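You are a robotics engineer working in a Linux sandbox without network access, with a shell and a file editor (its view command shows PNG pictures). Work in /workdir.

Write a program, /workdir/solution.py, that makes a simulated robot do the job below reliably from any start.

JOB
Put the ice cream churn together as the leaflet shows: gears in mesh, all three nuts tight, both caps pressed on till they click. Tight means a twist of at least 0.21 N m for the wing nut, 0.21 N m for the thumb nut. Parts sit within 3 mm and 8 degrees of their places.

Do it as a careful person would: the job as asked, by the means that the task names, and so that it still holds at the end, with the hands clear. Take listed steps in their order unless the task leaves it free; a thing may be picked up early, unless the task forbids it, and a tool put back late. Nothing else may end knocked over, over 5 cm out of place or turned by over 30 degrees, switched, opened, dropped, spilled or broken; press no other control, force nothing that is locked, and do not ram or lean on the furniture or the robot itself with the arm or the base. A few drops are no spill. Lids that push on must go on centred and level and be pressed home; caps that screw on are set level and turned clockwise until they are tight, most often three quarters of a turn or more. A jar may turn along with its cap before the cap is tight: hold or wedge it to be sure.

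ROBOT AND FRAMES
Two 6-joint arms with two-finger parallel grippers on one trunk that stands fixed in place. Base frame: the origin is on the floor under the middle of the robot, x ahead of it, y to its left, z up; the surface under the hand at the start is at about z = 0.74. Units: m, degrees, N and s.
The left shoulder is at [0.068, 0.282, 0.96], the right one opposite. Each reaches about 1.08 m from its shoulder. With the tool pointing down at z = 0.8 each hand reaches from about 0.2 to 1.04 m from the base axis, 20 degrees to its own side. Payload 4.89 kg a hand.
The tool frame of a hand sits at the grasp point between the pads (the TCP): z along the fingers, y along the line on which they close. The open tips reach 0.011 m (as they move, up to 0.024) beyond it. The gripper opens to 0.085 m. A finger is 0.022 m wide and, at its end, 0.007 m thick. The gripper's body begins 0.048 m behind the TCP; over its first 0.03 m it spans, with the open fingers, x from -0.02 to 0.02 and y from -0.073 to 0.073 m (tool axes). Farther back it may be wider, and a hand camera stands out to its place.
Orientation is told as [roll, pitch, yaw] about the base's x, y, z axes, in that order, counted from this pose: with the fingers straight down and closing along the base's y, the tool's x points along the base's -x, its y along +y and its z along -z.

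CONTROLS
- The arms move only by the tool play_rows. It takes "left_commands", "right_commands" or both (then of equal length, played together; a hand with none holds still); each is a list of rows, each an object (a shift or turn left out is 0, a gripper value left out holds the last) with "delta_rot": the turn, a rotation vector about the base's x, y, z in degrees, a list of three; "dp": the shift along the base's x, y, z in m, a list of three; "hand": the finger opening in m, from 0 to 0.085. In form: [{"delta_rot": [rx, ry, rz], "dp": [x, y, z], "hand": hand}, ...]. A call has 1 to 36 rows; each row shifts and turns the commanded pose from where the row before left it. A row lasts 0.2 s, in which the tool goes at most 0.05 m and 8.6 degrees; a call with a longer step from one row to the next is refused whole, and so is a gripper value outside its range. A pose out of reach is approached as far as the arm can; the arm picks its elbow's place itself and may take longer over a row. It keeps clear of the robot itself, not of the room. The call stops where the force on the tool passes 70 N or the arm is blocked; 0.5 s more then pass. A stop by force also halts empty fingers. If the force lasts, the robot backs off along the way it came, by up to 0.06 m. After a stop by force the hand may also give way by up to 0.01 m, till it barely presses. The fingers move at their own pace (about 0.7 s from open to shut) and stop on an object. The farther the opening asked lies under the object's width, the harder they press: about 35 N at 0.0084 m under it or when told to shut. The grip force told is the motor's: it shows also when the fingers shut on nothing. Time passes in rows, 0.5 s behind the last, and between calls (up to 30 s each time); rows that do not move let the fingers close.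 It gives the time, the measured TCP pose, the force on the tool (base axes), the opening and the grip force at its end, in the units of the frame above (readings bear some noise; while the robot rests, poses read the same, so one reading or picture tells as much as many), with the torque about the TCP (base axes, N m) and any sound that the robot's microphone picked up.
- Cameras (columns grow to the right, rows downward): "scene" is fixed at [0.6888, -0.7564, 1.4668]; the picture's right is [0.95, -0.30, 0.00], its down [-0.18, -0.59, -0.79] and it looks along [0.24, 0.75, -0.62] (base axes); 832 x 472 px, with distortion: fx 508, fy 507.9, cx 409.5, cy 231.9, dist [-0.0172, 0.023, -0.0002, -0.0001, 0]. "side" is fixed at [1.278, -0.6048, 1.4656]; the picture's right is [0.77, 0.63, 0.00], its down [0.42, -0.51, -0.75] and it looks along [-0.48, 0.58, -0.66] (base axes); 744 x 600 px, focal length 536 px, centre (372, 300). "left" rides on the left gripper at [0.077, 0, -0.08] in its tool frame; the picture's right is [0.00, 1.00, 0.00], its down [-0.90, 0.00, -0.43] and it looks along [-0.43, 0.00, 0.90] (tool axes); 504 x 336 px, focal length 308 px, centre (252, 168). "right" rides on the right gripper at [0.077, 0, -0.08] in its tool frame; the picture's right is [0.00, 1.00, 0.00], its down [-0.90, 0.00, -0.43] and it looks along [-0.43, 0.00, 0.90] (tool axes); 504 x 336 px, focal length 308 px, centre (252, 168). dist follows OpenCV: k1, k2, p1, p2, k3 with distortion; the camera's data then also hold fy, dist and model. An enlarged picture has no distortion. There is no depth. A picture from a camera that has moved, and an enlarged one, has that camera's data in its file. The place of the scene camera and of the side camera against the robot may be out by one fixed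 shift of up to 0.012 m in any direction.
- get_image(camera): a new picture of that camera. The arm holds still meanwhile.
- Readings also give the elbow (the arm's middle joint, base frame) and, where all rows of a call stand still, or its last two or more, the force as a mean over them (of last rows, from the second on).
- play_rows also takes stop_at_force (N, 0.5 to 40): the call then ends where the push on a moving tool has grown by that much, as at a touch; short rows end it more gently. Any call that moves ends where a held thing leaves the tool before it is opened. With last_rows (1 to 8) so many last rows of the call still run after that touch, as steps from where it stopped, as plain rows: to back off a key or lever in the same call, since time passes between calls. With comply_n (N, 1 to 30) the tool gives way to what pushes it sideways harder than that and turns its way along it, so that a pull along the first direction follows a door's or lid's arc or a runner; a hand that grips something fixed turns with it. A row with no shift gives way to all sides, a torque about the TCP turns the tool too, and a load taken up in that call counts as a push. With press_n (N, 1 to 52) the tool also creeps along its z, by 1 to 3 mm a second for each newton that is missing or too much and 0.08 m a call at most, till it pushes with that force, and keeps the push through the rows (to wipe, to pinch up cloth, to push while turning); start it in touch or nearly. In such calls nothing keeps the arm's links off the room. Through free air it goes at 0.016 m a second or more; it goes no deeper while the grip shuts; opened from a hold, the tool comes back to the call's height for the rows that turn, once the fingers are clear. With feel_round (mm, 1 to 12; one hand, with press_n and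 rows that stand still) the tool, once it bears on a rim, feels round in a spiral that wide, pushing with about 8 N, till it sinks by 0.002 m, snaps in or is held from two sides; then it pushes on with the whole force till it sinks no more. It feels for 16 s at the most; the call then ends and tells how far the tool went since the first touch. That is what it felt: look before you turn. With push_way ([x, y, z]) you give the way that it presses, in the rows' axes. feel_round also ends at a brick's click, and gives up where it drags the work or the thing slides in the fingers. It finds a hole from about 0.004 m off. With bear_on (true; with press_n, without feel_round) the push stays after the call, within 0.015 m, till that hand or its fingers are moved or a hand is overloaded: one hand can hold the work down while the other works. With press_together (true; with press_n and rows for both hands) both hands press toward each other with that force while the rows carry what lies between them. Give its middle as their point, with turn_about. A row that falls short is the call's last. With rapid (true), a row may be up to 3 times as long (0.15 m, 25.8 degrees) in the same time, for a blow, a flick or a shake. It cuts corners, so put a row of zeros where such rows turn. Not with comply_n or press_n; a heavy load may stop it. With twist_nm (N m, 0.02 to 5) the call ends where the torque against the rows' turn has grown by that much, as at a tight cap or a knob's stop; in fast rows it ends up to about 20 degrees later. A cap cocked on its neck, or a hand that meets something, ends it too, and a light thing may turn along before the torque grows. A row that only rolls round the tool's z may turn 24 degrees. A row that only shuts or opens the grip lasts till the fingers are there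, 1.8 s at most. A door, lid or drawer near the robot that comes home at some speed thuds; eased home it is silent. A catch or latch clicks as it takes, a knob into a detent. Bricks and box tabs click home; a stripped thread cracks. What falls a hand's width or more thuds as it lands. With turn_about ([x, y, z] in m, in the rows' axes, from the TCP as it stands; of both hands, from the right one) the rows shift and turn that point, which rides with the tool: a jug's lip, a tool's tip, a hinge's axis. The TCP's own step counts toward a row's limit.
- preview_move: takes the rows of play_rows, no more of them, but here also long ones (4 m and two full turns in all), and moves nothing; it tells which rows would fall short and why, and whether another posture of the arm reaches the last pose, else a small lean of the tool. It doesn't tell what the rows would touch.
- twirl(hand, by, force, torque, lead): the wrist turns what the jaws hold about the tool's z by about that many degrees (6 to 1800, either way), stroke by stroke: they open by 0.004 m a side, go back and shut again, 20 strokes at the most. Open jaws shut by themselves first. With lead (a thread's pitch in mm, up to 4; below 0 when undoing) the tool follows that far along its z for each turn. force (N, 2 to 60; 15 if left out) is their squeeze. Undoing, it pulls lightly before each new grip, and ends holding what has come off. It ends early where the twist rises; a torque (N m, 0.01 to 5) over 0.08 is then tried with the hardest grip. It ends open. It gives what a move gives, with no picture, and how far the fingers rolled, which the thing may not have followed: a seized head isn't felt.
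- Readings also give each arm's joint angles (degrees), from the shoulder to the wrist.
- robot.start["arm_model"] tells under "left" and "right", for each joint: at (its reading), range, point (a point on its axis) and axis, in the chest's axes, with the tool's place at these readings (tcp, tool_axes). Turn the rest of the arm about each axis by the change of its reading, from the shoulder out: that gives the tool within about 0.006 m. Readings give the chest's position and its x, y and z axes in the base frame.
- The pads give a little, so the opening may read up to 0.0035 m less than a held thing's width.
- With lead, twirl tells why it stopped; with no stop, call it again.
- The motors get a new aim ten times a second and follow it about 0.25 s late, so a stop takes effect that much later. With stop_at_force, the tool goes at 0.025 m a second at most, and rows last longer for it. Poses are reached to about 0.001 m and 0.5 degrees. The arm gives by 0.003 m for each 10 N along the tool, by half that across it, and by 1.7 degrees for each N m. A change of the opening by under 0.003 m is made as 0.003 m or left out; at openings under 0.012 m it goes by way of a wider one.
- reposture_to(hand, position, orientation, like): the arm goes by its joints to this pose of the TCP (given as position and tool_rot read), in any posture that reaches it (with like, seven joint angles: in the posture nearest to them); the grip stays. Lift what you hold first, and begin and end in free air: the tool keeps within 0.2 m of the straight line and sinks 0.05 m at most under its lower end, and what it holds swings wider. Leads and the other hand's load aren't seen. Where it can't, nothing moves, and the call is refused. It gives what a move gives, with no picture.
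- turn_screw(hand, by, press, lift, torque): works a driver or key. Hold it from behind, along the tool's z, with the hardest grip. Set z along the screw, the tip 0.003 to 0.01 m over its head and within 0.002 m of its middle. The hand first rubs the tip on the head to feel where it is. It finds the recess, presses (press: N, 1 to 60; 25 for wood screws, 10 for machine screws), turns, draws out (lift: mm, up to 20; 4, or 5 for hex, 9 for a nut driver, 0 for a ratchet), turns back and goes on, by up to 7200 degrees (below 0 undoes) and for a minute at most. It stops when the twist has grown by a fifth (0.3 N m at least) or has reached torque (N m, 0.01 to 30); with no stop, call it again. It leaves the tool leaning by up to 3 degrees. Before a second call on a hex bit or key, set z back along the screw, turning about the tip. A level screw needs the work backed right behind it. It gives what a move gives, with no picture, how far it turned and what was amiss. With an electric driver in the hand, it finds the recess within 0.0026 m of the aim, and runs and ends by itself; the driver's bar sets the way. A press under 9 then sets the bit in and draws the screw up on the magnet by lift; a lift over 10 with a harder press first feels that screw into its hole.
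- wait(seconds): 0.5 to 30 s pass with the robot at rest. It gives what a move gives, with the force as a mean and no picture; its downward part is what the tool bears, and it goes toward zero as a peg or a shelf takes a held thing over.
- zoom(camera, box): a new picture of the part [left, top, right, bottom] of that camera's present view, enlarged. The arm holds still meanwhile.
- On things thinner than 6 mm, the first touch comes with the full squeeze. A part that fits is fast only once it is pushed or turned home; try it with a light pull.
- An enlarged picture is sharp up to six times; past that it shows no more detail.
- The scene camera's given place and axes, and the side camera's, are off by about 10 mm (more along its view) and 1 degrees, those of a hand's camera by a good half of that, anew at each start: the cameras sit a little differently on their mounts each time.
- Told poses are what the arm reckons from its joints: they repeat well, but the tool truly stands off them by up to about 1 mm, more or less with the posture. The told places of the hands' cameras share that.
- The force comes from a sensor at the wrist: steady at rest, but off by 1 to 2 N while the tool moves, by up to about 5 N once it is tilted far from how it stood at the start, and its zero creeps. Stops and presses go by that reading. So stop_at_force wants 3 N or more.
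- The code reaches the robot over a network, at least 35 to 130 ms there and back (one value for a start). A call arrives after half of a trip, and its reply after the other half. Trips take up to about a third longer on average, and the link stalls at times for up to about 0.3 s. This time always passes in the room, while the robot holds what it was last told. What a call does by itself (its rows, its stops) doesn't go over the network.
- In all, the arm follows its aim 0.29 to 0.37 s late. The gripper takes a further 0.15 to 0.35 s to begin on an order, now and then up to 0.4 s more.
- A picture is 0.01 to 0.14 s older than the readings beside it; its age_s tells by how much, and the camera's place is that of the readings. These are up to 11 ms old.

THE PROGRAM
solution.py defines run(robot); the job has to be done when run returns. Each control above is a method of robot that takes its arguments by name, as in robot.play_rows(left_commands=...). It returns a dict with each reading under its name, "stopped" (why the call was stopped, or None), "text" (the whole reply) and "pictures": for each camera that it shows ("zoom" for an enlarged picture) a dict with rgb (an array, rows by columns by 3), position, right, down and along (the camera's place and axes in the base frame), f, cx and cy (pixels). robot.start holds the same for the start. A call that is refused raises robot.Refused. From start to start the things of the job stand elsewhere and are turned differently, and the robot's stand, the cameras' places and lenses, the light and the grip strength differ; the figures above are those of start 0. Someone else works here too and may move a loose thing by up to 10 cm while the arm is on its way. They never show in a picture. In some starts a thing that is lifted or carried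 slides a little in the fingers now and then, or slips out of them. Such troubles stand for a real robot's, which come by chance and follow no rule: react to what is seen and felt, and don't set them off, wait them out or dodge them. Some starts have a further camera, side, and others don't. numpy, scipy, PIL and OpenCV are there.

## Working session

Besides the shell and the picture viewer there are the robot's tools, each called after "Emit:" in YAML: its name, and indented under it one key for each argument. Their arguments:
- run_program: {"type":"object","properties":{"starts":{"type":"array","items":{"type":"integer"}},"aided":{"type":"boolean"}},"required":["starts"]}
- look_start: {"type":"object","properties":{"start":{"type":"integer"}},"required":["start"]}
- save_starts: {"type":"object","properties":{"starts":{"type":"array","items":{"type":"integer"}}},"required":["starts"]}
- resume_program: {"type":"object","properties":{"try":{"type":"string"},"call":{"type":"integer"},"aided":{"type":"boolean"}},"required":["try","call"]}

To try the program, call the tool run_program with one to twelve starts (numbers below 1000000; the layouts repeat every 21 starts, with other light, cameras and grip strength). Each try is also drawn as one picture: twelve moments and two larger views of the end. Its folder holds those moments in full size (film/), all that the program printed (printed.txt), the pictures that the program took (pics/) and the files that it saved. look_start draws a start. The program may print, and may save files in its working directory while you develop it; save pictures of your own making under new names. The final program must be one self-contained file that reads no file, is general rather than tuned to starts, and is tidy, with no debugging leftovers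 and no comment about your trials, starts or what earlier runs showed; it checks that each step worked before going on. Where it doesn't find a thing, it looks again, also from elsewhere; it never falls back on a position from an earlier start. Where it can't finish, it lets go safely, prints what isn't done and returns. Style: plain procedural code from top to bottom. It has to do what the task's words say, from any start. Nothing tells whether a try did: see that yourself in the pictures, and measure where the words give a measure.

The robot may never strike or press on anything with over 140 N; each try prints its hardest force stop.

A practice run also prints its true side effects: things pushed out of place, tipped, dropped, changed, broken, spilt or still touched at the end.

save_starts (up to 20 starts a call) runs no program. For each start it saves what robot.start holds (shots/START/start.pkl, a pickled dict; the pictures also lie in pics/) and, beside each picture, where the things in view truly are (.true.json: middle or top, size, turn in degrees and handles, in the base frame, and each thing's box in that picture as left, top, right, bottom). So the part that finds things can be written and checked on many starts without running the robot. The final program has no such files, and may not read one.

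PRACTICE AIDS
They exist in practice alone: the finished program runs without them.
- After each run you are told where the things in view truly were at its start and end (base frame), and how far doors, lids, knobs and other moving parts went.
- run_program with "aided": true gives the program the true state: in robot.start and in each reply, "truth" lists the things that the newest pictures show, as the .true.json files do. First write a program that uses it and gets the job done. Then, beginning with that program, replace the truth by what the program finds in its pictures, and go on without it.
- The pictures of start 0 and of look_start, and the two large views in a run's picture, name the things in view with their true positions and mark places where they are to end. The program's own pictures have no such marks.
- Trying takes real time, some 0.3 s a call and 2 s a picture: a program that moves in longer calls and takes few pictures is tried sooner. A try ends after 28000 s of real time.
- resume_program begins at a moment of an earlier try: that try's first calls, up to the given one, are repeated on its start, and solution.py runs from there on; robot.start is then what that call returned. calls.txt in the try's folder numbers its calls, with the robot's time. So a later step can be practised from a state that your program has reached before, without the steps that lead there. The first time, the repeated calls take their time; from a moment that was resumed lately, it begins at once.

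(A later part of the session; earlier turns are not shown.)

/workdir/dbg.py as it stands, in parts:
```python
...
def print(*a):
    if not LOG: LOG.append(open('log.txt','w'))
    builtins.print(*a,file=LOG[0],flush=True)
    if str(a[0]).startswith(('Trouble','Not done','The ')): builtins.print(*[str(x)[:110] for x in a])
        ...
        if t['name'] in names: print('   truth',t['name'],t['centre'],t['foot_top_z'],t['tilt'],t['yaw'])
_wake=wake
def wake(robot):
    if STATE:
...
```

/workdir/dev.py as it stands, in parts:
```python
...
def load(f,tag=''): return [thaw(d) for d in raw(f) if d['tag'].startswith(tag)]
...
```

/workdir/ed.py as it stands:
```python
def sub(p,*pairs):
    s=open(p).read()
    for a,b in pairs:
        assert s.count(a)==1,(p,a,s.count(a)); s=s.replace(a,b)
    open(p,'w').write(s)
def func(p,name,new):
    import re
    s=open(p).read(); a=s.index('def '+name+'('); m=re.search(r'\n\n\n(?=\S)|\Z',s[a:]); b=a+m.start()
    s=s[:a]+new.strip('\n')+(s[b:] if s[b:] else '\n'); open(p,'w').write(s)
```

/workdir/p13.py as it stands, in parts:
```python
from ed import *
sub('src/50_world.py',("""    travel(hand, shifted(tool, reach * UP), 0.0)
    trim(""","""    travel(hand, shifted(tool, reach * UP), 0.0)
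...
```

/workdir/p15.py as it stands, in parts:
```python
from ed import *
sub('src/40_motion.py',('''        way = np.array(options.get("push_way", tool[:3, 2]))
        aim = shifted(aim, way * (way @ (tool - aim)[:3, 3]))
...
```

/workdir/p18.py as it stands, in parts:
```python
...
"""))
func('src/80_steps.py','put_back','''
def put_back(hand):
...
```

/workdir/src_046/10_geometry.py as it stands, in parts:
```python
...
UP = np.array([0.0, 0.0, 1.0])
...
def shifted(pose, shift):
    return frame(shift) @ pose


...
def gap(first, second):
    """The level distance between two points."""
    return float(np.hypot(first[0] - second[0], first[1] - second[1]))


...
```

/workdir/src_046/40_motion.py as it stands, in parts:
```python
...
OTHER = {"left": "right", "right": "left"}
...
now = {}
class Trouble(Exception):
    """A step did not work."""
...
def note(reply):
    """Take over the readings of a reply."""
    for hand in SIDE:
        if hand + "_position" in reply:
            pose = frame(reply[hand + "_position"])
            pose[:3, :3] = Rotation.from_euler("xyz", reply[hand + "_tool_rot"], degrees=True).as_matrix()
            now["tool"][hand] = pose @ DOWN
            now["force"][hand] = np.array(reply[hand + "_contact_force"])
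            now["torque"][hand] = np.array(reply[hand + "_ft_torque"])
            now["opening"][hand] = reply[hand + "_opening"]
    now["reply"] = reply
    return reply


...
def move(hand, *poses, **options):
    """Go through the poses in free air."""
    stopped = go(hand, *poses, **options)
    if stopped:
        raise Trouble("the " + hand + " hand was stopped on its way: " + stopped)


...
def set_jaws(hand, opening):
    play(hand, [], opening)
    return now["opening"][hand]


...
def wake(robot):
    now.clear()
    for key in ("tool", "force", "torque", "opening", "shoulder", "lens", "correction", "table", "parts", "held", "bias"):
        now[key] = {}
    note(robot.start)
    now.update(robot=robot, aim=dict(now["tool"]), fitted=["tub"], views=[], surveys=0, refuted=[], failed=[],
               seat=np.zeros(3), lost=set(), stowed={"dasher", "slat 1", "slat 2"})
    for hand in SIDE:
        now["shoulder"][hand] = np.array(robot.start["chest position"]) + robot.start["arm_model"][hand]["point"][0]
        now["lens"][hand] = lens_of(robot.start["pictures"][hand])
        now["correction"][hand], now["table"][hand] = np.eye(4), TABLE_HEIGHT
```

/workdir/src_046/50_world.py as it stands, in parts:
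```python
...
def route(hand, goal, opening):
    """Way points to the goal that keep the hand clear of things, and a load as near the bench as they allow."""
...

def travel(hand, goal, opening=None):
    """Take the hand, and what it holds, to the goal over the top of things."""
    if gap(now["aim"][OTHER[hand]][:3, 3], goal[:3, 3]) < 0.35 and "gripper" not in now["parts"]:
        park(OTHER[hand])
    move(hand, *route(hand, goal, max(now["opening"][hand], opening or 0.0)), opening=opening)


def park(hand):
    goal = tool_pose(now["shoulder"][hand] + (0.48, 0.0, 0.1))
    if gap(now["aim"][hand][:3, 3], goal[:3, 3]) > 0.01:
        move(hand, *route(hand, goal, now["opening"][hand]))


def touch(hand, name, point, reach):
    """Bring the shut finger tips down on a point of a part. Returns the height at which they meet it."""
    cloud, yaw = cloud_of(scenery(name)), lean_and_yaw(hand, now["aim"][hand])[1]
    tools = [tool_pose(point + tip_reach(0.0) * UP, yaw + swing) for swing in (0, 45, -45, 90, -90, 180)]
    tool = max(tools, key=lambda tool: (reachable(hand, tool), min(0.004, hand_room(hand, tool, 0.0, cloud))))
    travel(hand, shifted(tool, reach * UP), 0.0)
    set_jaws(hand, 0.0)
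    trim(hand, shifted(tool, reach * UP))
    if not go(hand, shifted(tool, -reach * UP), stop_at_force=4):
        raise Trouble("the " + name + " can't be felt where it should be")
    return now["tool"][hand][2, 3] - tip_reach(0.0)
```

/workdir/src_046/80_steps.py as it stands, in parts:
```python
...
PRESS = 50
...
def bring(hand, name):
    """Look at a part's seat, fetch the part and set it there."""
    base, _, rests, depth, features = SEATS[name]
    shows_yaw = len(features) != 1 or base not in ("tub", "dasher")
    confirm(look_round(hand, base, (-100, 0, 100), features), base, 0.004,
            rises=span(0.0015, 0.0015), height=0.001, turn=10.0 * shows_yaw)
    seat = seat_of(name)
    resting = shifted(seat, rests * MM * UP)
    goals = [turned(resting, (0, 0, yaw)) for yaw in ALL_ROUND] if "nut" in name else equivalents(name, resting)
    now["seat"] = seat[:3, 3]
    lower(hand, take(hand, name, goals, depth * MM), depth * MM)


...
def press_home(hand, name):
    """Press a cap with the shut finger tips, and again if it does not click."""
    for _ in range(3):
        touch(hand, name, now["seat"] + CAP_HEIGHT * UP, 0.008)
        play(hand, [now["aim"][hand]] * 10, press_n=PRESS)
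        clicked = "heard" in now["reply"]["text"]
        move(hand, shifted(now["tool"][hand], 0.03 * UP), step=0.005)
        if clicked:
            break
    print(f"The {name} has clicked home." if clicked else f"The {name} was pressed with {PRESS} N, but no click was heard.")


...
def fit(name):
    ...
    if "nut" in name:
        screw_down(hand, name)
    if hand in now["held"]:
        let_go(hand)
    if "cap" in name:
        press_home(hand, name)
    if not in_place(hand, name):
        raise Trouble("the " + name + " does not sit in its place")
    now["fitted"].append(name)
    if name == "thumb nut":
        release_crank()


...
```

```bash
cd /workdir && cat > p20.py <<'EOF'
from ed import *
func('src/50_world.py','travel','''
def travel(hand, goal, opening=None):
    """Take the hand, and what it holds, to the goal over the top of things; the fingers narrow before it comes down."""
    if gap(now["aim"][OTHER[hand]][:3, 3], goal[:3, 3]) < 0.35 and "gripper" not in now["parts"]:
        park(OTHER[hand])
    way = route(hand, goal, max(now["opening"][hand], opening or 0.0))
    if opening is not None and opening < now["opening"][hand] - 0.01:
        move(hand, *way[:-2])
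        set_jaws(hand, opening)
        way = way[-2:]
    move(hand, *way, opening=opening)
''')
sub('src/50_world.py',('''    travel(hand, shifted(tool, reach * UP), 0.0)
    set_jaws(hand, 0.0)
''','''    travel(hand, shifted(tool, reach * UP), 0.0)
'''))
sub('src/40_motion.py',('''    now["reply"] = reply
    return reply''','''    now["clicked"] = now.get("clicked") or "heard: snap" in reply["text"]
    return reply'''))
sub('src/80_steps.py',('''    now["seat"] = seat[:3, 3]
''','''    now.update(seat=seat[:3, 3], clicked=False)
'''),('''        clicked = "heard" in now["reply"]["text"]
''',''),('''        if clicked:
            break
    print(f"The {name} has clicked home." if clicked else f"The {name} was pressed with {PRESS} N, but no click was heard.")
''','''        if now["clicked"]:
            print(f"The {name} has clicked home.")
            return
    print(f"The {name} was pressed with {PRESS} N, but no click was heard.")
'''))
EOF
python3 p20.py && grep -n '"reply"' src/*.py; grep -n "'reply'" dbg.py; python3 - <<'EOF'
import pickle
s=pickle.load(open('/workdir/shots/'+sorted(__import__('os').listdir('/workdir/shots'))[0]+'/start.pkl','rb'))
print(list(s)); print(s['text'][:300])
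EOF
sed -n 80,200p dbg.py
```

```text
41:def brief(h,tag=''): print(tag,line_of(now['reply'],h))
46:    print('CHECK',tag,'call',now['robot'].n,'t',now['reply'].get('t'),f'real {time.time()-T0:.0f}')
47:    st={k:v for k,v in now.items() if k not in('robot','reply')}; st['views']=[]
57:        n,st=min(L,key=lambda e:sum(np.linalg.norm(e[1]['tool'][h][:3,3]-robot.start[h+'_position']) for h in SIDE)); st.setdefault('stowed',set()); st.setdefault('lost',set()); st.setdefault('failed',[]); now.clear(); now.update(st); now['robot']=Counted(robot,n); now['reply']=robot.start
87:    g=_take(hand,name,*a); print(f'  #{now["robot"].n} took',name,hand,'tilt',round(180-lean_of(now['tool'][hand])),'roll',round(stretch(hand,now['tool'][hand])[1]),'op',now['opening'][hand],'N',now['reply'][hand+'_gripper_force']); return g
['stopped', 'text', 't', 'left_position', 'left_tool_rot', 'left_contact_force', 'left_ft_torque', 'left_opening', 'left_gripper_force', 'left_joint angles', 'left_elbow', 'right_position', 'right_tool_rot', 'right_contact_force', 'right_ft_torque', 'right_opening', 'right_gripper_force', 'right_joint angles', 'right_elbow', 'chest position', 'chest axes', 'pictures', 'arm_model']
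t: 0.0
left_position: [0.5467, 0.3151, 1.1108]
left_tool_rot: [0.0, 0.0, 0.2]
left_contact_force: [0.0, 0.0, 0.0]
left_ft_torque: [0.0, 0.0, 0.0]
left_opening: 0.0853
left_gripper_force: 0.0
left_joint angles: [-3.5, -1.5, 0.0, 96.2, 94.7, 90.0, -3.3]
left_elbow: [0.0489, 0.4119, 1.3851]
right_posit
    try: _regard(hand)
    finally:
        if hand in now['held']:
            if now['held'][hand][1] is not hold: print('  SLID',name,show(now['held'][hand][1],hold))
            truth(name,'regard')
_take=take
def take(hand,name,*a):
    g=_take(hand,name,*a); print(f'  #{now["robot"].n} took',name,hand,'tilt',round(180-lean_of(now['tool'][hand])),'roll',round(stretch(hand,now['tool'][hand])[1]),'op',now['opening'][hand],'N',now['reply'][hand+'_gripper_force']); return g
_peck=peck
def peck(hand,goal,*a):
    n=now['robot'].n; r=_peck(hand,goal,*a); print('  pecked',now['held'][hand][0],show(pose_of(now['held'][hand][0]),goal),'calls',now['robot'].n-n); return r
_spot=locate
def locate(name,*a):
    s,p=_spot(name,*a); print('  spot',name,len(a),round(s,2),None if p is None else [*(p[:2,3]*1e3).round().astype(int).tolist(),round(yaw_of(p))]); return s,p
_best_lie=best_lie
def best_lie(views,name,guess):
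    t=time.time(); s,p=_best_lie(views,name,guess); print(f'  #{now["robot"].n} lie {name} {s:.2f}',(middle_of(name,p)*1e3).round(),'lean',round(lean_of(p)),'from',(middle_of(name,guess)*1e3).round(),round(lean_of(guess)),f'{time.time()-t:.0f}s')
    for v in views: keep('lie '+name,near_hand(v),v,name=name,pose=p,guess=guess)
    return s,p
_guesses=guesses
def guesses(name):
    t=time.time(); G=_guesses(name); print('  guesses',name,[(*(middle_of(name,p)*1e3).round().astype(int).tolist(),round(lean_of(p))) for p in G[:5]],f'{time.time()-t:.0f}s'); return G
_fine=fine_mount
def fine_mount(h,views,*a):
    for v in views[8:] or views: keep('calib',h,v)
    _fine(h,views,*a); print('  mount',h,len(views),show(now['correction'][h]),round(now['table'][h]*1e3,2))
_calibrate=calibrate
def calibrate(h):
    _calibrate(h); print('  calib',h,show(now['correction'][h]),'table',round(now['table'][h]*1e3,2),'seen',round(now['parts']['frame'][2,3]*1e3,2))
_survey=survey
def survey(*a):
    _survey(*a)
    for v in now['views']: keep('survey',v['hand'],v)
    for t in (now['robot'].get_image(camera='scene').get('truth') or []) if now['lost'] and now['robot'].truth else []:
        print('   truth',t['name'],t['centre'],t['tilt'],t['yaw'])
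_get_bearings=get_bearings
def get_bearings():
    if not STATE: _get_bearings(); checkpoint('found')
_fit=fit
def fit(name):
    if name in now['fitted']: return
    _fit(name); print('  fitted',name,show(pose_of(name),pose_of('tub'))); truth(name,'fitted'); checkpoint(name)
    if name==STOP_AFTER: raise SystemExit
_run=run; STOP_AFTER=None
def run(robot):
    try: _run(robot)
    except SystemExit: pass
    finally: dump()
```

```bash
cd /workdir && cat > p21.py <<'EOF'
from ed import *
sub('src/40_motion.py',('''    now["clicked"] = now.get("clicked") or "heard: snap" in reply["text"]
''','''    if "heard: snap" in reply["text"]:
        now["clicked"] = True
'''),('''failed=[],
               seat=np.zeros(3), lost''','''failed=[],
               seat=np.zeros(3), clicked=False, lost'''))
sub('src/80_steps.py',('''    now.update(seat=seat[:3, 3], clicked=False)
''','''    now["seat"] = seat[:3, 3]
'''),('''    print(f"The {name} was pressed with {PRESS} N, but no click was heard.")
''','''    raise Trouble("the " + name + " does not click")
'''),('''    now["fitted"].append(name)
''','''    now["fitted"].append(name)
    now["clicked"] = False
'''))
sub('dbg.py',('''_wake=wake
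''','''_note=note
def note(r): now['reply']=r; return _note(r)
_wake=wake
'''))
EOF
python3 p21.py && diff -ru src_046 src; cat src/*.py > solution.py && python3 -m py_compile solution.py && python3 -m pyflakes solution.py; awk 'length>130' solution.py | wc -l; grep -n "#" solution.py | cut -c1-160; cp -r src src_047
```

```text
diff -ru src_046/40_motion.py src/40_motion.py
--- src_046/40_motion.py	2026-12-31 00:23:09.862425925 +0000
+++ src/40_motion.py	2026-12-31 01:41:47.164620319 +0000
@@ -73,7 +73,8 @@
             now["force"][hand] = np.array(reply[hand + "_contact_force"])
             now["torque"][hand] = np.array(reply[hand + "_ft_torque"])
             now["opening"][hand] = reply[hand + "_opening"]
-    now["reply"] = reply
+    if "heard: snap" in reply["text"]:
+        now["clicked"] = True
     return reply
 
 
@@ -168,7 +169,7 @@
         now[key] = {}
     note(robot.start)
     now.update(robot=robot, aim=dict(now["tool"]), fitted=["tub"], views=[], surveys=0, refuted=[], failed=[],
-               seat=np.zeros(3), lost=set(), stowed={"dasher", "slat 1", "slat 2"})
+               seat=np.zeros(3), clicked=False, lost=set(), stowed={"dasher", "slat 1", "slat 2"})
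     for hand in SIDE:
         now["shoulder"][hand] = np.array(robot.start["chest position"]) + robot.start["arm_model"][hand]["point"][0]
         now["lens"][hand] = lens_of(robot.start["pictures"][hand])
diff -ru src_046/50_world.py src/50_world.py
--- src_046/50_world.py	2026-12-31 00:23:09.862391424 +0000
+++ src/50_world.py	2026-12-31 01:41:25.368677842 +0000
@@ -160,10 +160,15 @@
 
 
 def travel(hand, goal, opening=None):
-    """Take the hand, and what it holds, to the goal over the top of things."""
+    """Take the hand, and what it holds, to the goal over the top of things; the fingers narrow before it comes down."""
     if gap(now["aim"][OTHER[hand]][:3, 3], goal[:3, 3]) < 0.35 and "gripper" not in now["parts"]:
         park(OTHER[hand])
-    move(hand, *route(hand, goal, max(now["opening"][hand], opening or 0.0)), opening=opening)
+    way = route(hand, goal, max(now["opening"][hand], opening or 0.0))
+    if opening is not None and opening < now["opening"][hand] - 0.01:
+        move(hand, *way[:-2])
+        set_jaws(hand, opening)
+        way = way[-2:]
+    move(hand, *way, opening=opening)
 
 
 def park(hand):
@@ -178,7 +183,6 @@
     tools = [tool_pose(point + tip_reach(0.0) * UP, yaw + swing) for swing in (0, 45, -45, 90, -90, 180)]
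     tool = max(tools, key=lambda tool: (reachable(hand, tool), min(0.004, hand_room(hand, tool, 0.0, cloud))))
     travel(hand, shifted(tool, reach * UP), 0.0)
-    set_jaws(hand, 0.0)
     trim(hand, shifted(tool, reach * UP))
     if not go(hand, shifted(tool, -reach * UP), stop_at_force=4):
         raise Trouble("the " + name + " can't be felt where it should be")
diff -ru src_046/80_steps.py src/80_steps.py
--- src_046/80_steps.py	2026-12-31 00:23:09.862456715 +0000
+++ src/80_steps.py	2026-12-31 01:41:47.165577331 +0000
@@ -271,11 +271,11 @@
     for _ in range(3):
         touch(hand, name, now["seat"] + CAP_HEIGHT * UP, 0.008)
         play(hand, [now["aim"][hand]] * 10, press_n=PRESS)
-        clicked = "heard" in now["reply"]["text"]
         move(hand, shifted(now["tool"][hand], 0.03 * UP), step=0.005)
-        if clicked:
-            break
-    print(f"The {name} has clicked home." if clicked else f"The {name} was pressed with {PRESS} N, but no click was heard.")
+        if now["clicked"]:
+            print(f"The {name} has clicked home.")
+            return
+    raise Trouble("the " + name + " does not click")
 
 
 def steady_crank():
@@ -331,6 +331,7 @@
     if not in_place(hand, name):
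         raise Trouble("the " + name + " does not sit in its place")
     now["fitted"].append(name)
+    now["clicked"] = False
     if name == "thumb nut":
         release_crank()
 
0
17:# ---------------------------------------------------------------- poses (4 x 4 matrices, base frame)
82:# ---------------------------------------------------------------- shapes (given in mm, z up from the foot)
83:# A shape is a list of items: edges that show in a picture, round walls that show as
84:# silhouettes, and solids that hide what lies behind them.
257:# ---------------------------------------------------------------- the parts of the churn
377:# kind: its shape and the angle after which it looks the same (0: round)
395:# kind: the turns that lay it into the poses in which it can come to rest, and the edges and colours that show only then
423:# ---------------------------------------------------------------- fitting shapes to pictures
623:# ---------------------------------------------------------------- finding parts in wide pictures
625:# colour: ranges of hue (degrees), saturation and brightness, against the table's white
750:# ---------------------------------------------------------------- the arms
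760:# what is known at present: the readings, the poses of the parts, what each hand holds, what is fitted
890:# ---------------------------------------------------------------- the hand cameras
926:# ---------------------------------------------------------------- where things are, and room for the hands
1115:# ---------------------------------------------------------------- looking at parts
1349:# ---------------------------------------------------------------- finding a part that has fallen or was moved
1473:# ---------------------------------------------------------------- taking hold of parts
1485:# kind: places for the pads, how far below them the finger tips may go, width, room for the open fingers (mm)
1502:# how far (degrees) a keyed part is turned to and fro where it does not go on at once
1506:# kind: the points (x and z, mm) at which it is pinched when it has fallen over
1780:# ---------------------------------------------------------------- making room, and drawing the tub within reach
1885:# ---------------------------------------------------------------- fitting the parts
1887:# part: what it sits on, its place there, how far above that it rests until it is screwed or pressed home, how far it is
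1888:# lowered into place, and the features (x, y, z, radius) of what it sits on to aim by (all mm); in the leaflet's order
2130:# ---------------------------------------------------------------- the whole job
python3.13: No module named pyflakes
```

Emit:
run_program:
  starts: [47,48,49,50,51,52,53,54,55]

```text
start 47: the program ran to its end; ended at 1942 s after 1059 calls; force stops 0; side effects: none; picture: runs/047_start47/film.png
truly, at the start (base frame, m): churn tub middle [0.872, -0.005, 0.826], turned -91.0 degrees; cream can middle [0.946, 0.226, 0.799], turned -74.0 degrees; dasher middle [0.945, 0.372, 0.84], turned -110.0 degrees; scraper slat middle [0.897, 0.416, 0.793], turned -110.0 degrees; scraper slat middle [0.88, 0.369, 0.793], turned -110.0 degrees; can lid middle [0.814, 0.243, 0.752], turned -90.0 degrees; gear frame middle [0.705, 0.098, 0.761], turned -90.0 degrees; large gear middle [0.947, -0.184, 0.749], turned -95.0 degrees; small gear middle [0.937, -0.264, 0.768], turned -79.0 degrees; crank arm middle [0.853, -0.211, 0.768], turned -105.0 degrees; crank grip middle [0.93, -0.346, 0.758], turned -78.0 degrees; wing nut middle [0.735, 0.277, 0.75], turned -95.0 degrees; wing nut middle [0.694, 0.342, 0.75], turned -69.0 degrees; shaft cap middle [0.872, -0.286, 0.747], turned -114.0 degrees; thumb nut middle [0.675, -0.068, 0.748], turned -103.0 degrees; grip cap middle [0.733, -0.294, 0.747], turned -91.0 degrees
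truly, at the end (base frame, m): churn tub middle [0.72, 0.01, 0.826], turned -90.0 degrees; cream can middle [0.72, 0.009, 0.811], turned -104.0 degrees; dasher middle [0.72, 0.01, 0.842], turned -88.0 degrees; scraper slat middle [0.719, 0.041, 0.815], turned 91.0 degrees; scraper slat middle [0.721, -0.023, 0.815], turned 92.0 degrees; can lid middle [0.721, 0.009, 0.876], turned -118.0 degrees; gear frame middle [0.72, 0.01, 0.911], turned -90.0 degrees; large gear middle [0.72, 0.01, 0.909], turned -89.0 degrees; small gear middle [0.72, -0.041, 0.929], turned -82.0 degrees; crank arm middle [0.689, -0.047, 0.964], turned -169.0 degrees; crank grip middle [0.655, -0.053, 0.963], turned -53.0 degrees; wing nut middle [0.72, 0.12, 0.909], turned 147.0 degrees; wing nut middle [0.721, -0.1, 0.909], turned 167.0 degrees; shaft cap middle [0.72, 0.009, 0.925], turned -98.0 degrees; thumb nut middle [0.719, -0.041, 0.954], turned -110.0 degrees; grip cap middle [0.654, -0.053, 0.988], turned -65.0 degrees
Trouble: the frame is not where it was
The wing nut 1 is tight at 0.33 N m.
Trouble: the hand missed the wing nut 2
The wing nut 2 is tight at 0.33 N m.
The shaft cap has clicked home.
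The thumb nut is tight at 0.28 N m.
The grip cap has clicked home.
The churn is put together.

start 48: the program ran to its end; ended at 1907 s after 1112 calls; force stops 0; side effects: none; picture: runs/047_start48/film.png
truly, at the start (base frame, m): churn tub middle [0.896, 0.006, 0.826], turned -85.0 degrees; cream can middle [0.946, 0.26, 0.799], turned -83.0 degrees; dasher middle [0.963, 0.422, 0.84], turned -102.0 degrees; scraper slat middle [0.91, 0.459, 0.793], turned -102.0 degrees; scraper slat middle [0.899, 0.41, 0.793], turned -102.0 degrees; can lid middle [0.698, 0.231, 0.752], turned -119.0 degrees; gear frame middle [0.693, -0.004, 0.761], turned -82.0 degrees; large gear middle [0.957, -0.178, 0.749], turned -93.0 degrees; small gear middle [0.922, -0.268, 0.768], turned -94.0 degrees; crank arm middle [0.852, -0.188, 0.768], turned -91.0 degrees; crank grip middle [0.893, -0.349, 0.758], turned -87.0 degrees; wing nut middle [0.817, 0.32, 0.75], turned -121.0 degrees; wing nut middle [0.737, 0.426, 0.75], turned -97.0 degrees; shaft cap middle [0.682, -0.196, 0.747], turned -126.0 degrees; thumb nut middle [0.799, -0.212, 0.748], turned -83.0 degrees; grip cap middle [0.729, -0.209, 0.747], turned -75.0 degrees
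truly, at the end (base frame, m): churn tub middle [0.722, 0.014, 0.826], turned -90.0 degrees; cream can middle [0.721, 0.013, 0.811], turned -98.0 degrees; dasher middle [0.721, 0.013, 0.842], turned -90.0 degrees; scraper slat middle [0.721, 0.045, 0.815], turned 90.0 degrees; scraper slat middle [0.721, -0.018, 0.815], turned 89.0 degrees; can lid middle [0.722, 0.013, 0.876], turned -123.0 degrees; gear frame middle [0.72, 0.014, 0.911], turned -90.0 degrees; large gear middle [0.721, 0.014, 0.909], turned -90.0 degrees; small gear middle [0.72, -0.036, 0.929], turned -81.0 degrees; crank arm middle [0.69, -0.043, 0.964], turned -169.0 degrees; crank grip middle [0.655, -0.05, 0.963], turned -62.0 degrees; wing nut middle [0.722, -0.096, 0.909], turned 132.0 degrees; wing nut middle [0.721, 0.124, 0.909], turned 148.0 degrees; shaft cap middle [0.721, 0.013, 0.925], turned -141.0 degrees; thumb nut middle [0.72, -0.036, 0.954], turned -76.0 degrees; grip cap middle [0.654, -0.05, 0.988], turned -49.0 degrees
Trouble: the right hand was stopped on its way: stopped in row 8 (right hand): the held thing left the tool; the commanded pose is now the measured one
Trouble: the frame has slipped out of the fingers
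Trouble: the left hand was stopped on its way: stopped in row 4 (left hand): the held thing left the tool; the commanded pose is now the measured one
Trouble: the lid has slipped out of the fingers
The wing nut 1 is tight at 0.34 N m.
The wing nut 2 is tight at 0.33 N m.
The shaft cap has clicked home.
The thumb nut is tight at 0.27 N m.
The grip cap has clicked home.
The churn is put together.

start 49: the program ran to its end; ended at 1706 s after 972 calls; force stops 0; side effects: none; picture: runs/047_start49/film.png
truly, at the start (base frame, m): churn tub middle [0.894, 0.03, 0.826], turned -90.0 degrees; cream can middle [1.025, 0.222, 0.799], turned -93.0 degrees; dasher middle [0.962, 0.386, 0.84], turned -97.0 degrees; scraper slat middle [0.905, 0.418, 0.793], turned -97.0 degrees; scraper slat middle [0.899, 0.368, 0.793], turned -97.0 degrees; can lid middle [0.774, 0.244, 0.752], turned -85.0 degrees; gear frame middle [0.73, -0.009, 0.761], turned -75.0 degrees; large gear middle [0.952, -0.189, 0.749], turned -87.0 degrees; small gear middle [0.916, -0.277, 0.768], turned -76.0 degrees; crank arm middle [0.84, -0.16, 0.768], turned -86.0 degrees; crank grip middle [0.795, -0.372, 0.758], turned -53.0 degrees; wing nut middle [0.673, 0.275, 0.75], turned -54.0 degrees; wing nut middle [0.804, 0.34, 0.75], turned -71.0 degrees; shaft cap middle [0.788, -0.244, 0.747], turned -90.0 degrees; thumb nut middle [0.784, -0.203, 0.748], turned -95.0 degrees; grip cap middle [0.849, -0.281, 0.747], turned -81.0 degrees
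truly, at the end (base frame, m): churn tub middle [0.722, 0.007, 0.826], turned -91.0 degrees; cream can middle [0.722, 0.006, 0.811], turned -96.0 degrees; dasher middle [0.722, 0.007, 0.842], turned -90.0 degrees; scraper slat middle [0.722, 0.039, 0.815], turned 90.0 degrees; scraper slat middle [0.722, -0.025, 0.815], turned 90.0 degrees; can lid middle [0.722, 0.007, 0.876], turned -115.0 degrees; gear frame middle [0.721, 0.008, 0.911], turned -91.0 degrees; large gear middle [0.722, 0.007, 0.909], turned -90.0 degrees; small gear middle [0.72, -0.043, 0.929], turned -84.0 degrees; crank arm middle [0.689, -0.048, 0.964], turned -170.0 degrees; crank grip middle [0.655, -0.054, 0.963], turned -29.0 degrees; wing nut middle [0.72, -0.103, 0.909], turned 172.0 degrees; wing nut middle [0.723, 0.117, 0.909], turned -32.0 degrees; shaft cap middle [0.722, 0.007, 0.925], turned -166.0 degrees; thumb nut middle [0.72, -0.043, 0.954], turned -88.0 degrees; grip cap middle [0.654, -0.054, 0.988], turned -55.0 degrees
The wing nut 1 is tight at 0.34 N m.
The wing nut 2 is tight at 0.36 N m.
Trouble: the right hand was stopped on its way: stopped in row 3 (right hand): the held thing left the tool; the commanded pose is now the measured one
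Trouble: the small gear has slipped out of the fingers
The shaft cap has clicked home.
The thumb nut is tight at 0.29 N m.
The grip cap has clicked home.
The churn is put together.

start 50: the program ran to its end; ended at 1637 s after 948 calls; force stops 0; side effects: none; picture: runs/047_start50/film.png
truly, at the start (base frame, m): churn tub middle [0.915, 0.022, 0.826], turned -81.0 degrees; cream can middle [0.925, 0.237, 0.799], turned -99.0 degrees; dasher middle [0.932, 0.392, 0.84], turned -81.0 degrees; scraper slat middle [0.868, 0.408, 0.793], turned -81.0 degrees; scraper slat middle [0.876, 0.358, 0.793], turned -81.0 degrees; can lid middle [0.767, 0.25, 0.752], turned -89.0 degrees; gear frame middle [0.694, -0.034, 0.761], turned -86.0 degrees; large gear middle [0.947, -0.196, 0.749], turned -87.0 degrees; small gear middle [0.971, -0.277, 0.768], turned -64.0 degrees; crank arm middle [0.852, -0.23, 0.768], turned -108.0 degrees; crank grip middle [0.962, -0.372, 0.758], turned -109.0 degrees; wing nut middle [0.758, 0.363, 0.75], turned -110.0 degrees; wing nut middle [0.716, 0.356, 0.75], turned -110.0 degrees; shaft cap middle [0.725, -0.201, 0.747], turned -93.0 degrees; thumb nut middle [0.767, -0.178, 0.748], turned -82.0 degrees; grip cap middle [0.829, -0.31, 0.747], turned -122.0 degrees
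truly, at the end (base frame, m): churn tub middle [0.718, 0.009, 0.826], turned -89.0 degrees; cream can middle [0.718, 0.009, 0.811], turned -126.0 degrees; dasher middle [0.718, 0.009, 0.842], turned -89.0 degrees; scraper slat middle [0.718, 0.041, 0.815], turned 91.0 degrees; scraper slat middle [0.719, -0.022, 0.815], turned -89.0 degrees; can lid middle [0.719, 0.009, 0.876], turned -118.0 degrees; gear frame middle [0.718, 0.01, 0.911], turned -89.0 degrees; large gear middle [0.719, 0.01, 0.909], turned -89.0 degrees; small gear middle [0.719, -0.041, 0.929], turned -81.0 degrees; crank arm middle [0.688, -0.047, 0.964], turned -168.0 degrees; crank grip middle [0.653, -0.055, 0.963], turned -82.0 degrees; wing nut middle [0.72, -0.101, 0.909], turned 128.0 degrees; wing nut middle [0.716, 0.119, 0.909], turned 149.0 degrees; shaft cap middle [0.718, 0.009, 0.925], turned -92.0 degrees; thumb nut middle [0.718, -0.041, 0.954], turned -72.0 degrees; grip cap middle [0.653, -0.055, 0.988], turned -95.0 degrees
The wing nut 1 is tight at 0.34 N m.
The wing nut 2 is tight at 0.34 N m.
The shaft cap has clicked home.
The thumb nut is tight at 0.31 N m.
The grip cap has clicked home.
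The churn is put together.

start 51: the program ran to its end; ended at 1776 s after 995 calls; force stops 0; side effects: none; picture: runs/047_start51/film.png
truly, at the start (base frame, m): churn tub middle [0.907, 0.016, 0.826], turned -83.0 degrees; cream can middle [0.946, 0.22, 0.799], turned -97.0 degrees; dasher middle [1.003, 0.36, 0.84], turned -100.0 degrees; scraper slat middle [0.948, 0.395, 0.793], turned -100.0 degrees; scraper slat middle [0.939, 0.346, 0.793], turned -100.0 degrees; can lid middle [0.796, 0.237, 0.752], turned -113.0 degrees; gear frame middle [0.721, -0.041, 0.761], turned -87.0 degrees; large gear middle [0.951, -0.219, 0.749], turned -77.0 degrees; small gear middle [0.963, -0.321, 0.768], turned -115.0 degrees; crank arm middle [0.876, -0.19, 0.768], turned -81.0 degrees; crank grip middle [0.763, -0.35, 0.758], turned -83.0 degrees; wing nut middle [0.68, 0.208, 0.75], turned -82.0 degrees; wing nut middle [0.724, 0.397, 0.75], turned -60.0 degrees; shaft cap middle [0.883, -0.265, 0.747], turned -57.0 degrees; thumb nut middle [0.811, -0.209, 0.748], turned -83.0 degrees; grip cap middle [0.804, -0.296, 0.747], turned -93.0 degrees
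truly, at the end (base frame, m): churn tub middle [0.72, 0.009, 0.826], turned -90.0 degrees; cream can middle [0.72, 0.01, 0.811], turned -127.0 degrees; dasher middle [0.721, 0.01, 0.842], turned -93.0 degrees; scraper slat middle [0.722, 0.042, 0.815], turned 87.0 degrees; scraper slat middle [0.719, -0.022, 0.815], turned 87.0 degrees; can lid middle [0.721, 0.01, 0.876], turned -130.0 degrees; gear frame middle [0.72, 0.01, 0.911], turned -90.0 degrees; large gear middle [0.721, 0.01, 0.909], turned -91.0 degrees; small gear middle [0.72, -0.041, 0.929], turned -82.0 degrees; crank arm middle [0.689, -0.047, 0.964], turned -168.0 degrees; crank grip middle [0.655, -0.054, 0.963], turned -134.0 degrees; wing nut middle [0.72, 0.119, 0.909], turned -32.0 degrees; wing nut middle [0.719, -0.101, 0.909], turned -49.0 degrees; shaft cap middle [0.721, 0.01, 0.925], turned 5.0 degrees; thumb nut middle [0.719, -0.041, 0.954], turned -75.0 degrees; grip cap middle [0.654, -0.055, 0.988], turned -67.0 degrees
The wing nut 1 is tight at 0.33 N m.
The wing nut 2 is tight at 0.34 N m.
The shaft cap has clicked home.
The thumb nut is tight at 0.33 N m.
Trouble: the right hand was stopped on its way: stopped in row 10 (right hand): the held thing left the tool; the commanded pose is now the measured one
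Trouble: the grip has slipped out of the fingers
The grip cap has clicked home.
The churn is put together.

start 52: the program ran to its end; ended at 1833 s after 1028 calls; force stops 0; side effects: none; picture: runs/047_start52/film.png
truly, at the start (base frame, m): churn tub middle [0.922, 0.008, 0.826], turned -86.0 degrees; cream can middle [0.935, 0.239, 0.799], turned -96.0 degrees; dasher middle [0.943, 0.372, 0.84], turned -97.0 degrees; scraper slat middle [0.887, 0.404, 0.793], turned -97.0 degrees; scraper slat middle [0.881, 0.354, 0.793], turned -97.0 degrees; can lid middle [0.764, 0.225, 0.752], turned -105.0 degrees; gear frame middle [0.713, -0.069, 0.761], turned -102.0 degrees; large gear middle [0.94, -0.179, 0.749], turned -83.0 degrees; small gear middle [0.958, -0.274, 0.768], turned -102.0 degrees; crank arm middle [0.844, -0.187, 0.768], turned -94.0 degrees; crank grip middle [0.898, -0.291, 0.758], turned -87.0 degrees; wing nut middle [0.755, 0.373, 0.75], turned -115.0 degrees; wing nut middle [0.705, 0.338, 0.75], turned -98.0 degrees; shaft cap middle [0.724, -0.241, 0.747], turned -108.0 degrees; thumb nut middle [0.79, -0.17, 0.748], turned -90.0 degrees; grip cap middle [0.835, -0.37, 0.747], turned -106.0 degrees
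truly, at the end (base frame, m): churn tub middle [0.721, 0.009, 0.826], turned -90.0 degrees; cream can middle [0.721, 0.009, 0.811], turned -111.0 degrees; dasher middle [0.721, 0.01, 0.842], turned -91.0 degrees; scraper slat middle [0.721, 0.041, 0.815], turned 89.0 degrees; scraper slat middle [0.72, -0.023, 0.815], turned 89.0 degrees; can lid middle [0.721, 0.009, 0.876], turned -121.0 degrees; gear frame middle [0.721, 0.01, 0.911], turned -90.0 degrees; large gear middle [0.721, 0.01, 0.909], turned -89.0 degrees; small gear middle [0.72, -0.04, 0.929], turned -83.0 degrees; crank arm middle [0.689, -0.046, 0.964], turned -169.0 degrees; crank grip middle [0.655, -0.053, 0.963], turned -62.0 degrees; wing nut middle [0.721, 0.119, 0.909], turned 148.0 degrees; wing nut middle [0.72, -0.101, 0.909], turned 132.0 degrees; shaft cap middle [0.721, 0.01, 0.925], turned -108.0 degrees; thumb nut middle [0.72, -0.04, 0.954], turned -97.0 degrees; grip cap middle [0.654, -0.053, 0.988], turned -93.0 degrees
Trouble: the left hand was stopped on its way: stopped in row 3 (left hand): the held thing left the tool; the commanded pose is now the measured one
Trouble: the lid has slipped out of the fingers
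The wing nut 1 is tight at 0.34 N m.
The wing nut 2 is tight at 0.33 N m.
Trouble: the right hand was stopped on its way: stopped in row 3 (right hand): the held thing left the tool; the commanded pose is now the measured one
Trouble: the large gear has slipped out of the fingers
The shaft cap has clicked home.
The thumb nut is tight at 0.29 N m.
The grip cap has clicked home.
The churn is put together.

start 53: the program ran to its end; ended at 2061 s after 1081 calls; force stops 0; side effects: none; picture: runs/047_start53/film.png
truly, at the start (base frame, m): churn tub middle [0.885, 0.01, 0.826], turned -88.0 degrees; cream can middle [0.923, 0.22, 0.799], turned -104.0 degrees; dasher middle [0.931, 0.4, 0.84], turned -98.0 degrees; scraper slat middle [0.875, 0.433, 0.793], turned -98.0 degrees; scraper slat middle [0.868, 0.383, 0.793], turned -98.0 degrees; can lid middle [0.724, 0.236, 0.752], turned -105.0 degrees; gear frame middle [0.695, 0.024, 0.761], turned -114.0 degrees; large gear middle [0.948, -0.187, 0.749], turned -64.0 degrees; small gear middle [0.984, -0.296, 0.768], turned -56.0 degrees; crank arm middle [0.846, -0.23, 0.768], turned -88.0 degrees; crank grip middle [0.895, -0.313, 0.758], turned -113.0 degrees; wing nut middle [0.825, 0.309, 0.75], turned -83.0 degrees; wing nut middle [0.767, 0.403, 0.75], turned -59.0 degrees; shaft cap middle [0.787, -0.278, 0.747], turned -120.0 degrees; thumb nut middle [0.74, -0.178, 0.748], turned -111.0 degrees; grip cap middle [0.689, -0.325, 0.747], turned -117.0 degrees
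truly, at the end (base frame, m): churn tub middle [0.721, 0.01, 0.826], turned -91.0 degrees; cream can middle [0.721, 0.011, 0.811], turned -132.0 degrees; dasher middle [0.722, 0.011, 0.842], turned -93.0 degrees; scraper slat middle [0.723, 0.044, 0.815], turned 87.0 degrees; scraper slat middle [0.72, -0.02, 0.815], turned 87.0 degrees; can lid middle [0.721, 0.011, 0.876], turned -123.0 degrees; gear frame middle [0.722, 0.011, 0.911], turned -91.0 degrees; large gear middle [0.722, 0.012, 0.909], turned -89.0 degrees; small gear middle [0.721, -0.04, 0.929], turned 5.0 degrees; crank arm middle [0.69, -0.045, 0.964], turned -171.0 degrees; crank grip middle [0.655, -0.05, 0.963], turned -89.0 degrees; wing nut middle [0.72, -0.1, 0.909], turned -46.0 degrees; wing nut middle [0.722, 0.12, 0.909], turned -30.0 degrees; shaft cap middle [0.722, 0.011, 0.925], turned -124.0 degrees; thumb nut middle [0.72, -0.04, 0.954], turned -76.0 degrees; grip cap middle [0.654, -0.05, 0.988], turned -108.0 degrees
Trouble: the right hand was stopped on its way: stopped in row 6 (right hand): the held thing left the tool; the commanded pose is now the measured one
Trouble: the frame has slipped out of the fingers
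Trouble: the right hand was stopped on its way: stopped in row 3 (right hand): the held thing left the tool; the commanded pose is now the measured one
Trouble: the frame has slipped out of the fingers
The wing nut 1 is tight at 0.32 N m.
The wing nut 2 is tight at 0.29 N m.
Trouble: the right hand was stopped on its way: stopped in row 3 (right hand): the held thing left the tool; the commanded pose is now the measured one
Trouble: the large gear has slipped out of the fingers
The shaft cap has clicked home.
The thumb nut is tight at 0.33 N m.
The grip cap has clicked home.
The churn is put together.

start 54: the program ran to its end; ended at 1570 s after 905 calls; force stops 0; side effects: none; picture: runs/047_start54/film.png
truly, at the start (base frame, m): churn tub middle [0.877, 0.004, 0.826], turned -86.0 degrees; cream can middle [0.98, 0.207, 0.799], turned -100.0 degrees; dasher middle [0.989, 0.403, 0.84], turned -65.0 degrees; scraper slat middle [0.924, 0.4, 0.793], turned -65.0 degrees; scraper slat middle [0.945, 0.355, 0.793], turned -65.0 degrees; can lid middle [0.809, 0.254, 0.752], turned -89.0 degrees; gear frame middle [0.699, -0.046, 0.761], turned -86.0 degrees; large gear middle [0.945, -0.19, 0.749], turned -91.0 degrees; small gear middle [0.949, -0.269, 0.768], turned -105.0 degrees; crank arm middle [0.864, -0.24, 0.768], turned -109.0 degrees; crank grip middle [0.948, -0.327, 0.758], turned -78.0 degrees; wing nut middle [0.72, 0.349, 0.75], turned -62.0 degrees; wing nut middle [0.808, 0.444, 0.75], turned -56.0 degrees; shaft cap middle [0.708, -0.203, 0.747], turned -61.0 degrees; thumb nut middle [0.776, -0.201, 0.748], turned -67.0 degrees; grip cap middle [0.688, -0.317, 0.747], turned -99.0 degrees
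truly, at the end (base frame, m): churn tub middle [0.722, 0.008, 0.826], turned -91.0 degrees; cream can middle [0.721, 0.008, 0.811], turned 170.0 degrees; dasher middle [0.721, 0.008, 0.842], turned -91.0 degrees; scraper slat middle [0.722, 0.04, 0.815], turned -91.0 degrees; scraper slat middle [0.72, -0.023, 0.815], turned -91.0 degrees; can lid middle [0.722, 0.008, 0.876], turned -105.0 degrees; gear frame middle [0.721, 0.008, 0.911], turned -90.0 degrees; large gear middle [0.721, 0.008, 0.909], turned -89.0 degrees; small gear middle [0.72, -0.042, 0.929], turned -82.0 degrees; crank arm middle [0.69, -0.048, 0.964], turned -169.0 degrees; crank grip middle [0.655, -0.056, 0.963], turned -53.0 degrees; wing nut middle [0.721, -0.102, 0.909], turned -45.0 degrees; wing nut middle [0.723, 0.118, 0.909], turned -179.0 degrees; shaft cap middle [0.721, 0.008, 0.925], turned -62.0 degrees; thumb nut middle [0.72, -0.042, 0.954], turned 167.0 degrees; grip cap middle [0.654, -0.055, 0.988], turned -58.0 degrees
The wing nut 1 is tight at 0.33 N m.
The wing nut 2 is tight at 0.33 N m.
The shaft cap has clicked home.
The thumb nut is tight at 0.28 N m.
The grip cap has clicked home.
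The churn is put together.

start 55: the program ran to its end; ended at 2355 s after 1192 calls; force stops 0; side effects: churn knob on the floor; picture: runs/047_start55/film.png
truly, at the start (base frame, m): churn tub middle [0.881, -0.003, 0.826], turned -91.0 degrees; cream can middle [0.973, 0.222, 0.799], turned -100.0 degrees; dasher middle [0.929, 0.402, 0.84], turned -85.0 degrees; scraper slat middle [0.867, 0.422, 0.793], turned -85.0 degrees; scraper slat middle [0.872, 0.372, 0.793], turned -85.0 degrees; can lid middle [0.823, 0.241, 0.752], turned -112.0 degrees; gear frame middle [0.7, 0.0, 0.761], turned -92.0 degrees; large gear middle [0.939, -0.205, 0.749], turned -78.0 degrees; small gear middle [0.961, -0.32, 0.768], turned -82.0 degrees; crank arm middle [0.851, -0.236, 0.768], turned -88.0 degrees; crank grip middle [0.798, -0.265, 0.758], turned -87.0 degrees; wing nut middle [0.729, 0.222, 0.75], turned -99.0 degrees; wing nut middle [0.708, 0.365, 0.75], turned -91.0 degrees; shaft cap middle [0.731, -0.239, 0.747], turned -115.0 degrees; thumb nut middle [0.754, -0.175, 0.748], turned -107.0 degrees; grip cap middle [0.875, -0.307, 0.747], turned -91.0 degrees
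truly, at the end (base frame, m): churn tub middle [0.72, 0.013, 0.826], turned -89.0 degrees; cream can middle [0.721, 0.014, 0.811], turned -179.0 degrees; dasher middle [0.721, 0.014, 0.842], turned -89.0 degrees; scraper slat middle [0.72, 0.045, 0.815], turned 90.0 degrees; scraper slat middle [0.721, -0.018, 0.815], turned 91.0 degrees; can lid middle [0.721, 0.014, 0.876], turned -126.0 degrees; gear frame middle [0.72, 0.014, 0.911], turned -89.0 degrees; large gear middle [0.72, 0.014, 0.909], turned -90.0 degrees; small gear middle [0.72, -0.036, 0.928], turned -77.0 degrees; crank arm middle [0.685, -0.043, 0.96], turned -167.0 degrees; crank grip middle [0.798, -0.265, 0.758], turned -87.0 degrees; wing nut middle [0.721, -0.097, 0.909], turned -45.0 degrees; wing nut middle [0.719, 0.123, 0.909], turned 150.0 degrees; shaft cap middle [0.721, 0.014, 0.925], turned -114.0 degrees; thumb nut middle [-0.756, -0.611, 0.014], turned 163.0 degrees; grip cap middle [0.875, -0.307, 0.747], turned -91.0 degrees
Trouble: the right hand was stopped on its way: stopped in row 7 (right hand): the held thing left the tool; the commanded pose is now the measured one
Trouble: the frame has slipped out of the fingers
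Trouble: the can has slipped out of the fingers
The wing nut 1 is tight at 0.34 N m.
The wing nut 2 is tight at 0.35 N m.
The shaft cap has clicked home.
Trouble: the hand missed the thumb nut
Trouble: the thumb nut can't be found
Trouble: the thumb nut can't be looked at
Trouble: the thumb nut can't be found
Trouble: the thumb nut can't be looked at
Trouble: the thumb nut can't be found
Trouble: the thumb nut can't be looked at
Trouble: the thumb nut can't be found
Trouble: the thumb nut can't be found
Trouble: the thumb nut can't be found
Trouble: the thumb nut can't be found
Not done: thumb nut, grip, grip cap
```

```bash
cd /workdir; ls runs/047_start55 runs/047_start55/film; ls runs/047_start55/pics | wc -l; head -5 runs/047_start55/calls.txt | cut -c1-300; wc -l runs/047_start55/calls.txt; cat runs/047_start55/printed.txt | head -30
```

```text
runs/047_start55:
calls.txt
film
film.png
pics
printed.txt
solution.py

runs/047_start55/film:
00_0s.png
01_51s.png
02_106s.png
03_204s.png
04_351s.png
05_556s.png
06_772s.png
07_1002s.png
08_1237s.png
09_1528s.png
10_1964s.png
11_2355s.png
750
1 2.5 s play_rows
2 2.5 s get_image
3 4.2 s play_rows
4 4.3 s get_image
5 6.6 s play_rows
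1192 runs/047_start55/calls.txt
Trouble: the right hand was stopped on its way: stopped in row 7 (right hand): the held thing left the tool; the commanded pose is now the measured one
Trouble: the frame has slipped out of the fingers
Trouble: the can has slipped out of the fingers
The wing nut 1 is tight at 0.34 N m.
The wing nut 2 is tight at 0.35 N m.
The shaft cap has clicked home.
Trouble: the hand missed the thumb nut
Trouble: the thumb nut can't be found
Trouble: the thumb nut can't be looked at
Trouble: the thumb nut can't be found
Trouble: the thumb nut can't be looked at
Trouble: the thumb nut can't be found
Trouble: the thumb nut can't be looked at
Trouble: the thumb nut can't be found
Trouble: the thumb nut can't be found
Trouble: the thumb nut can't be found
Trouble: the thumb nut can't be found
Not done: thumb nut, grip, grip cap
```

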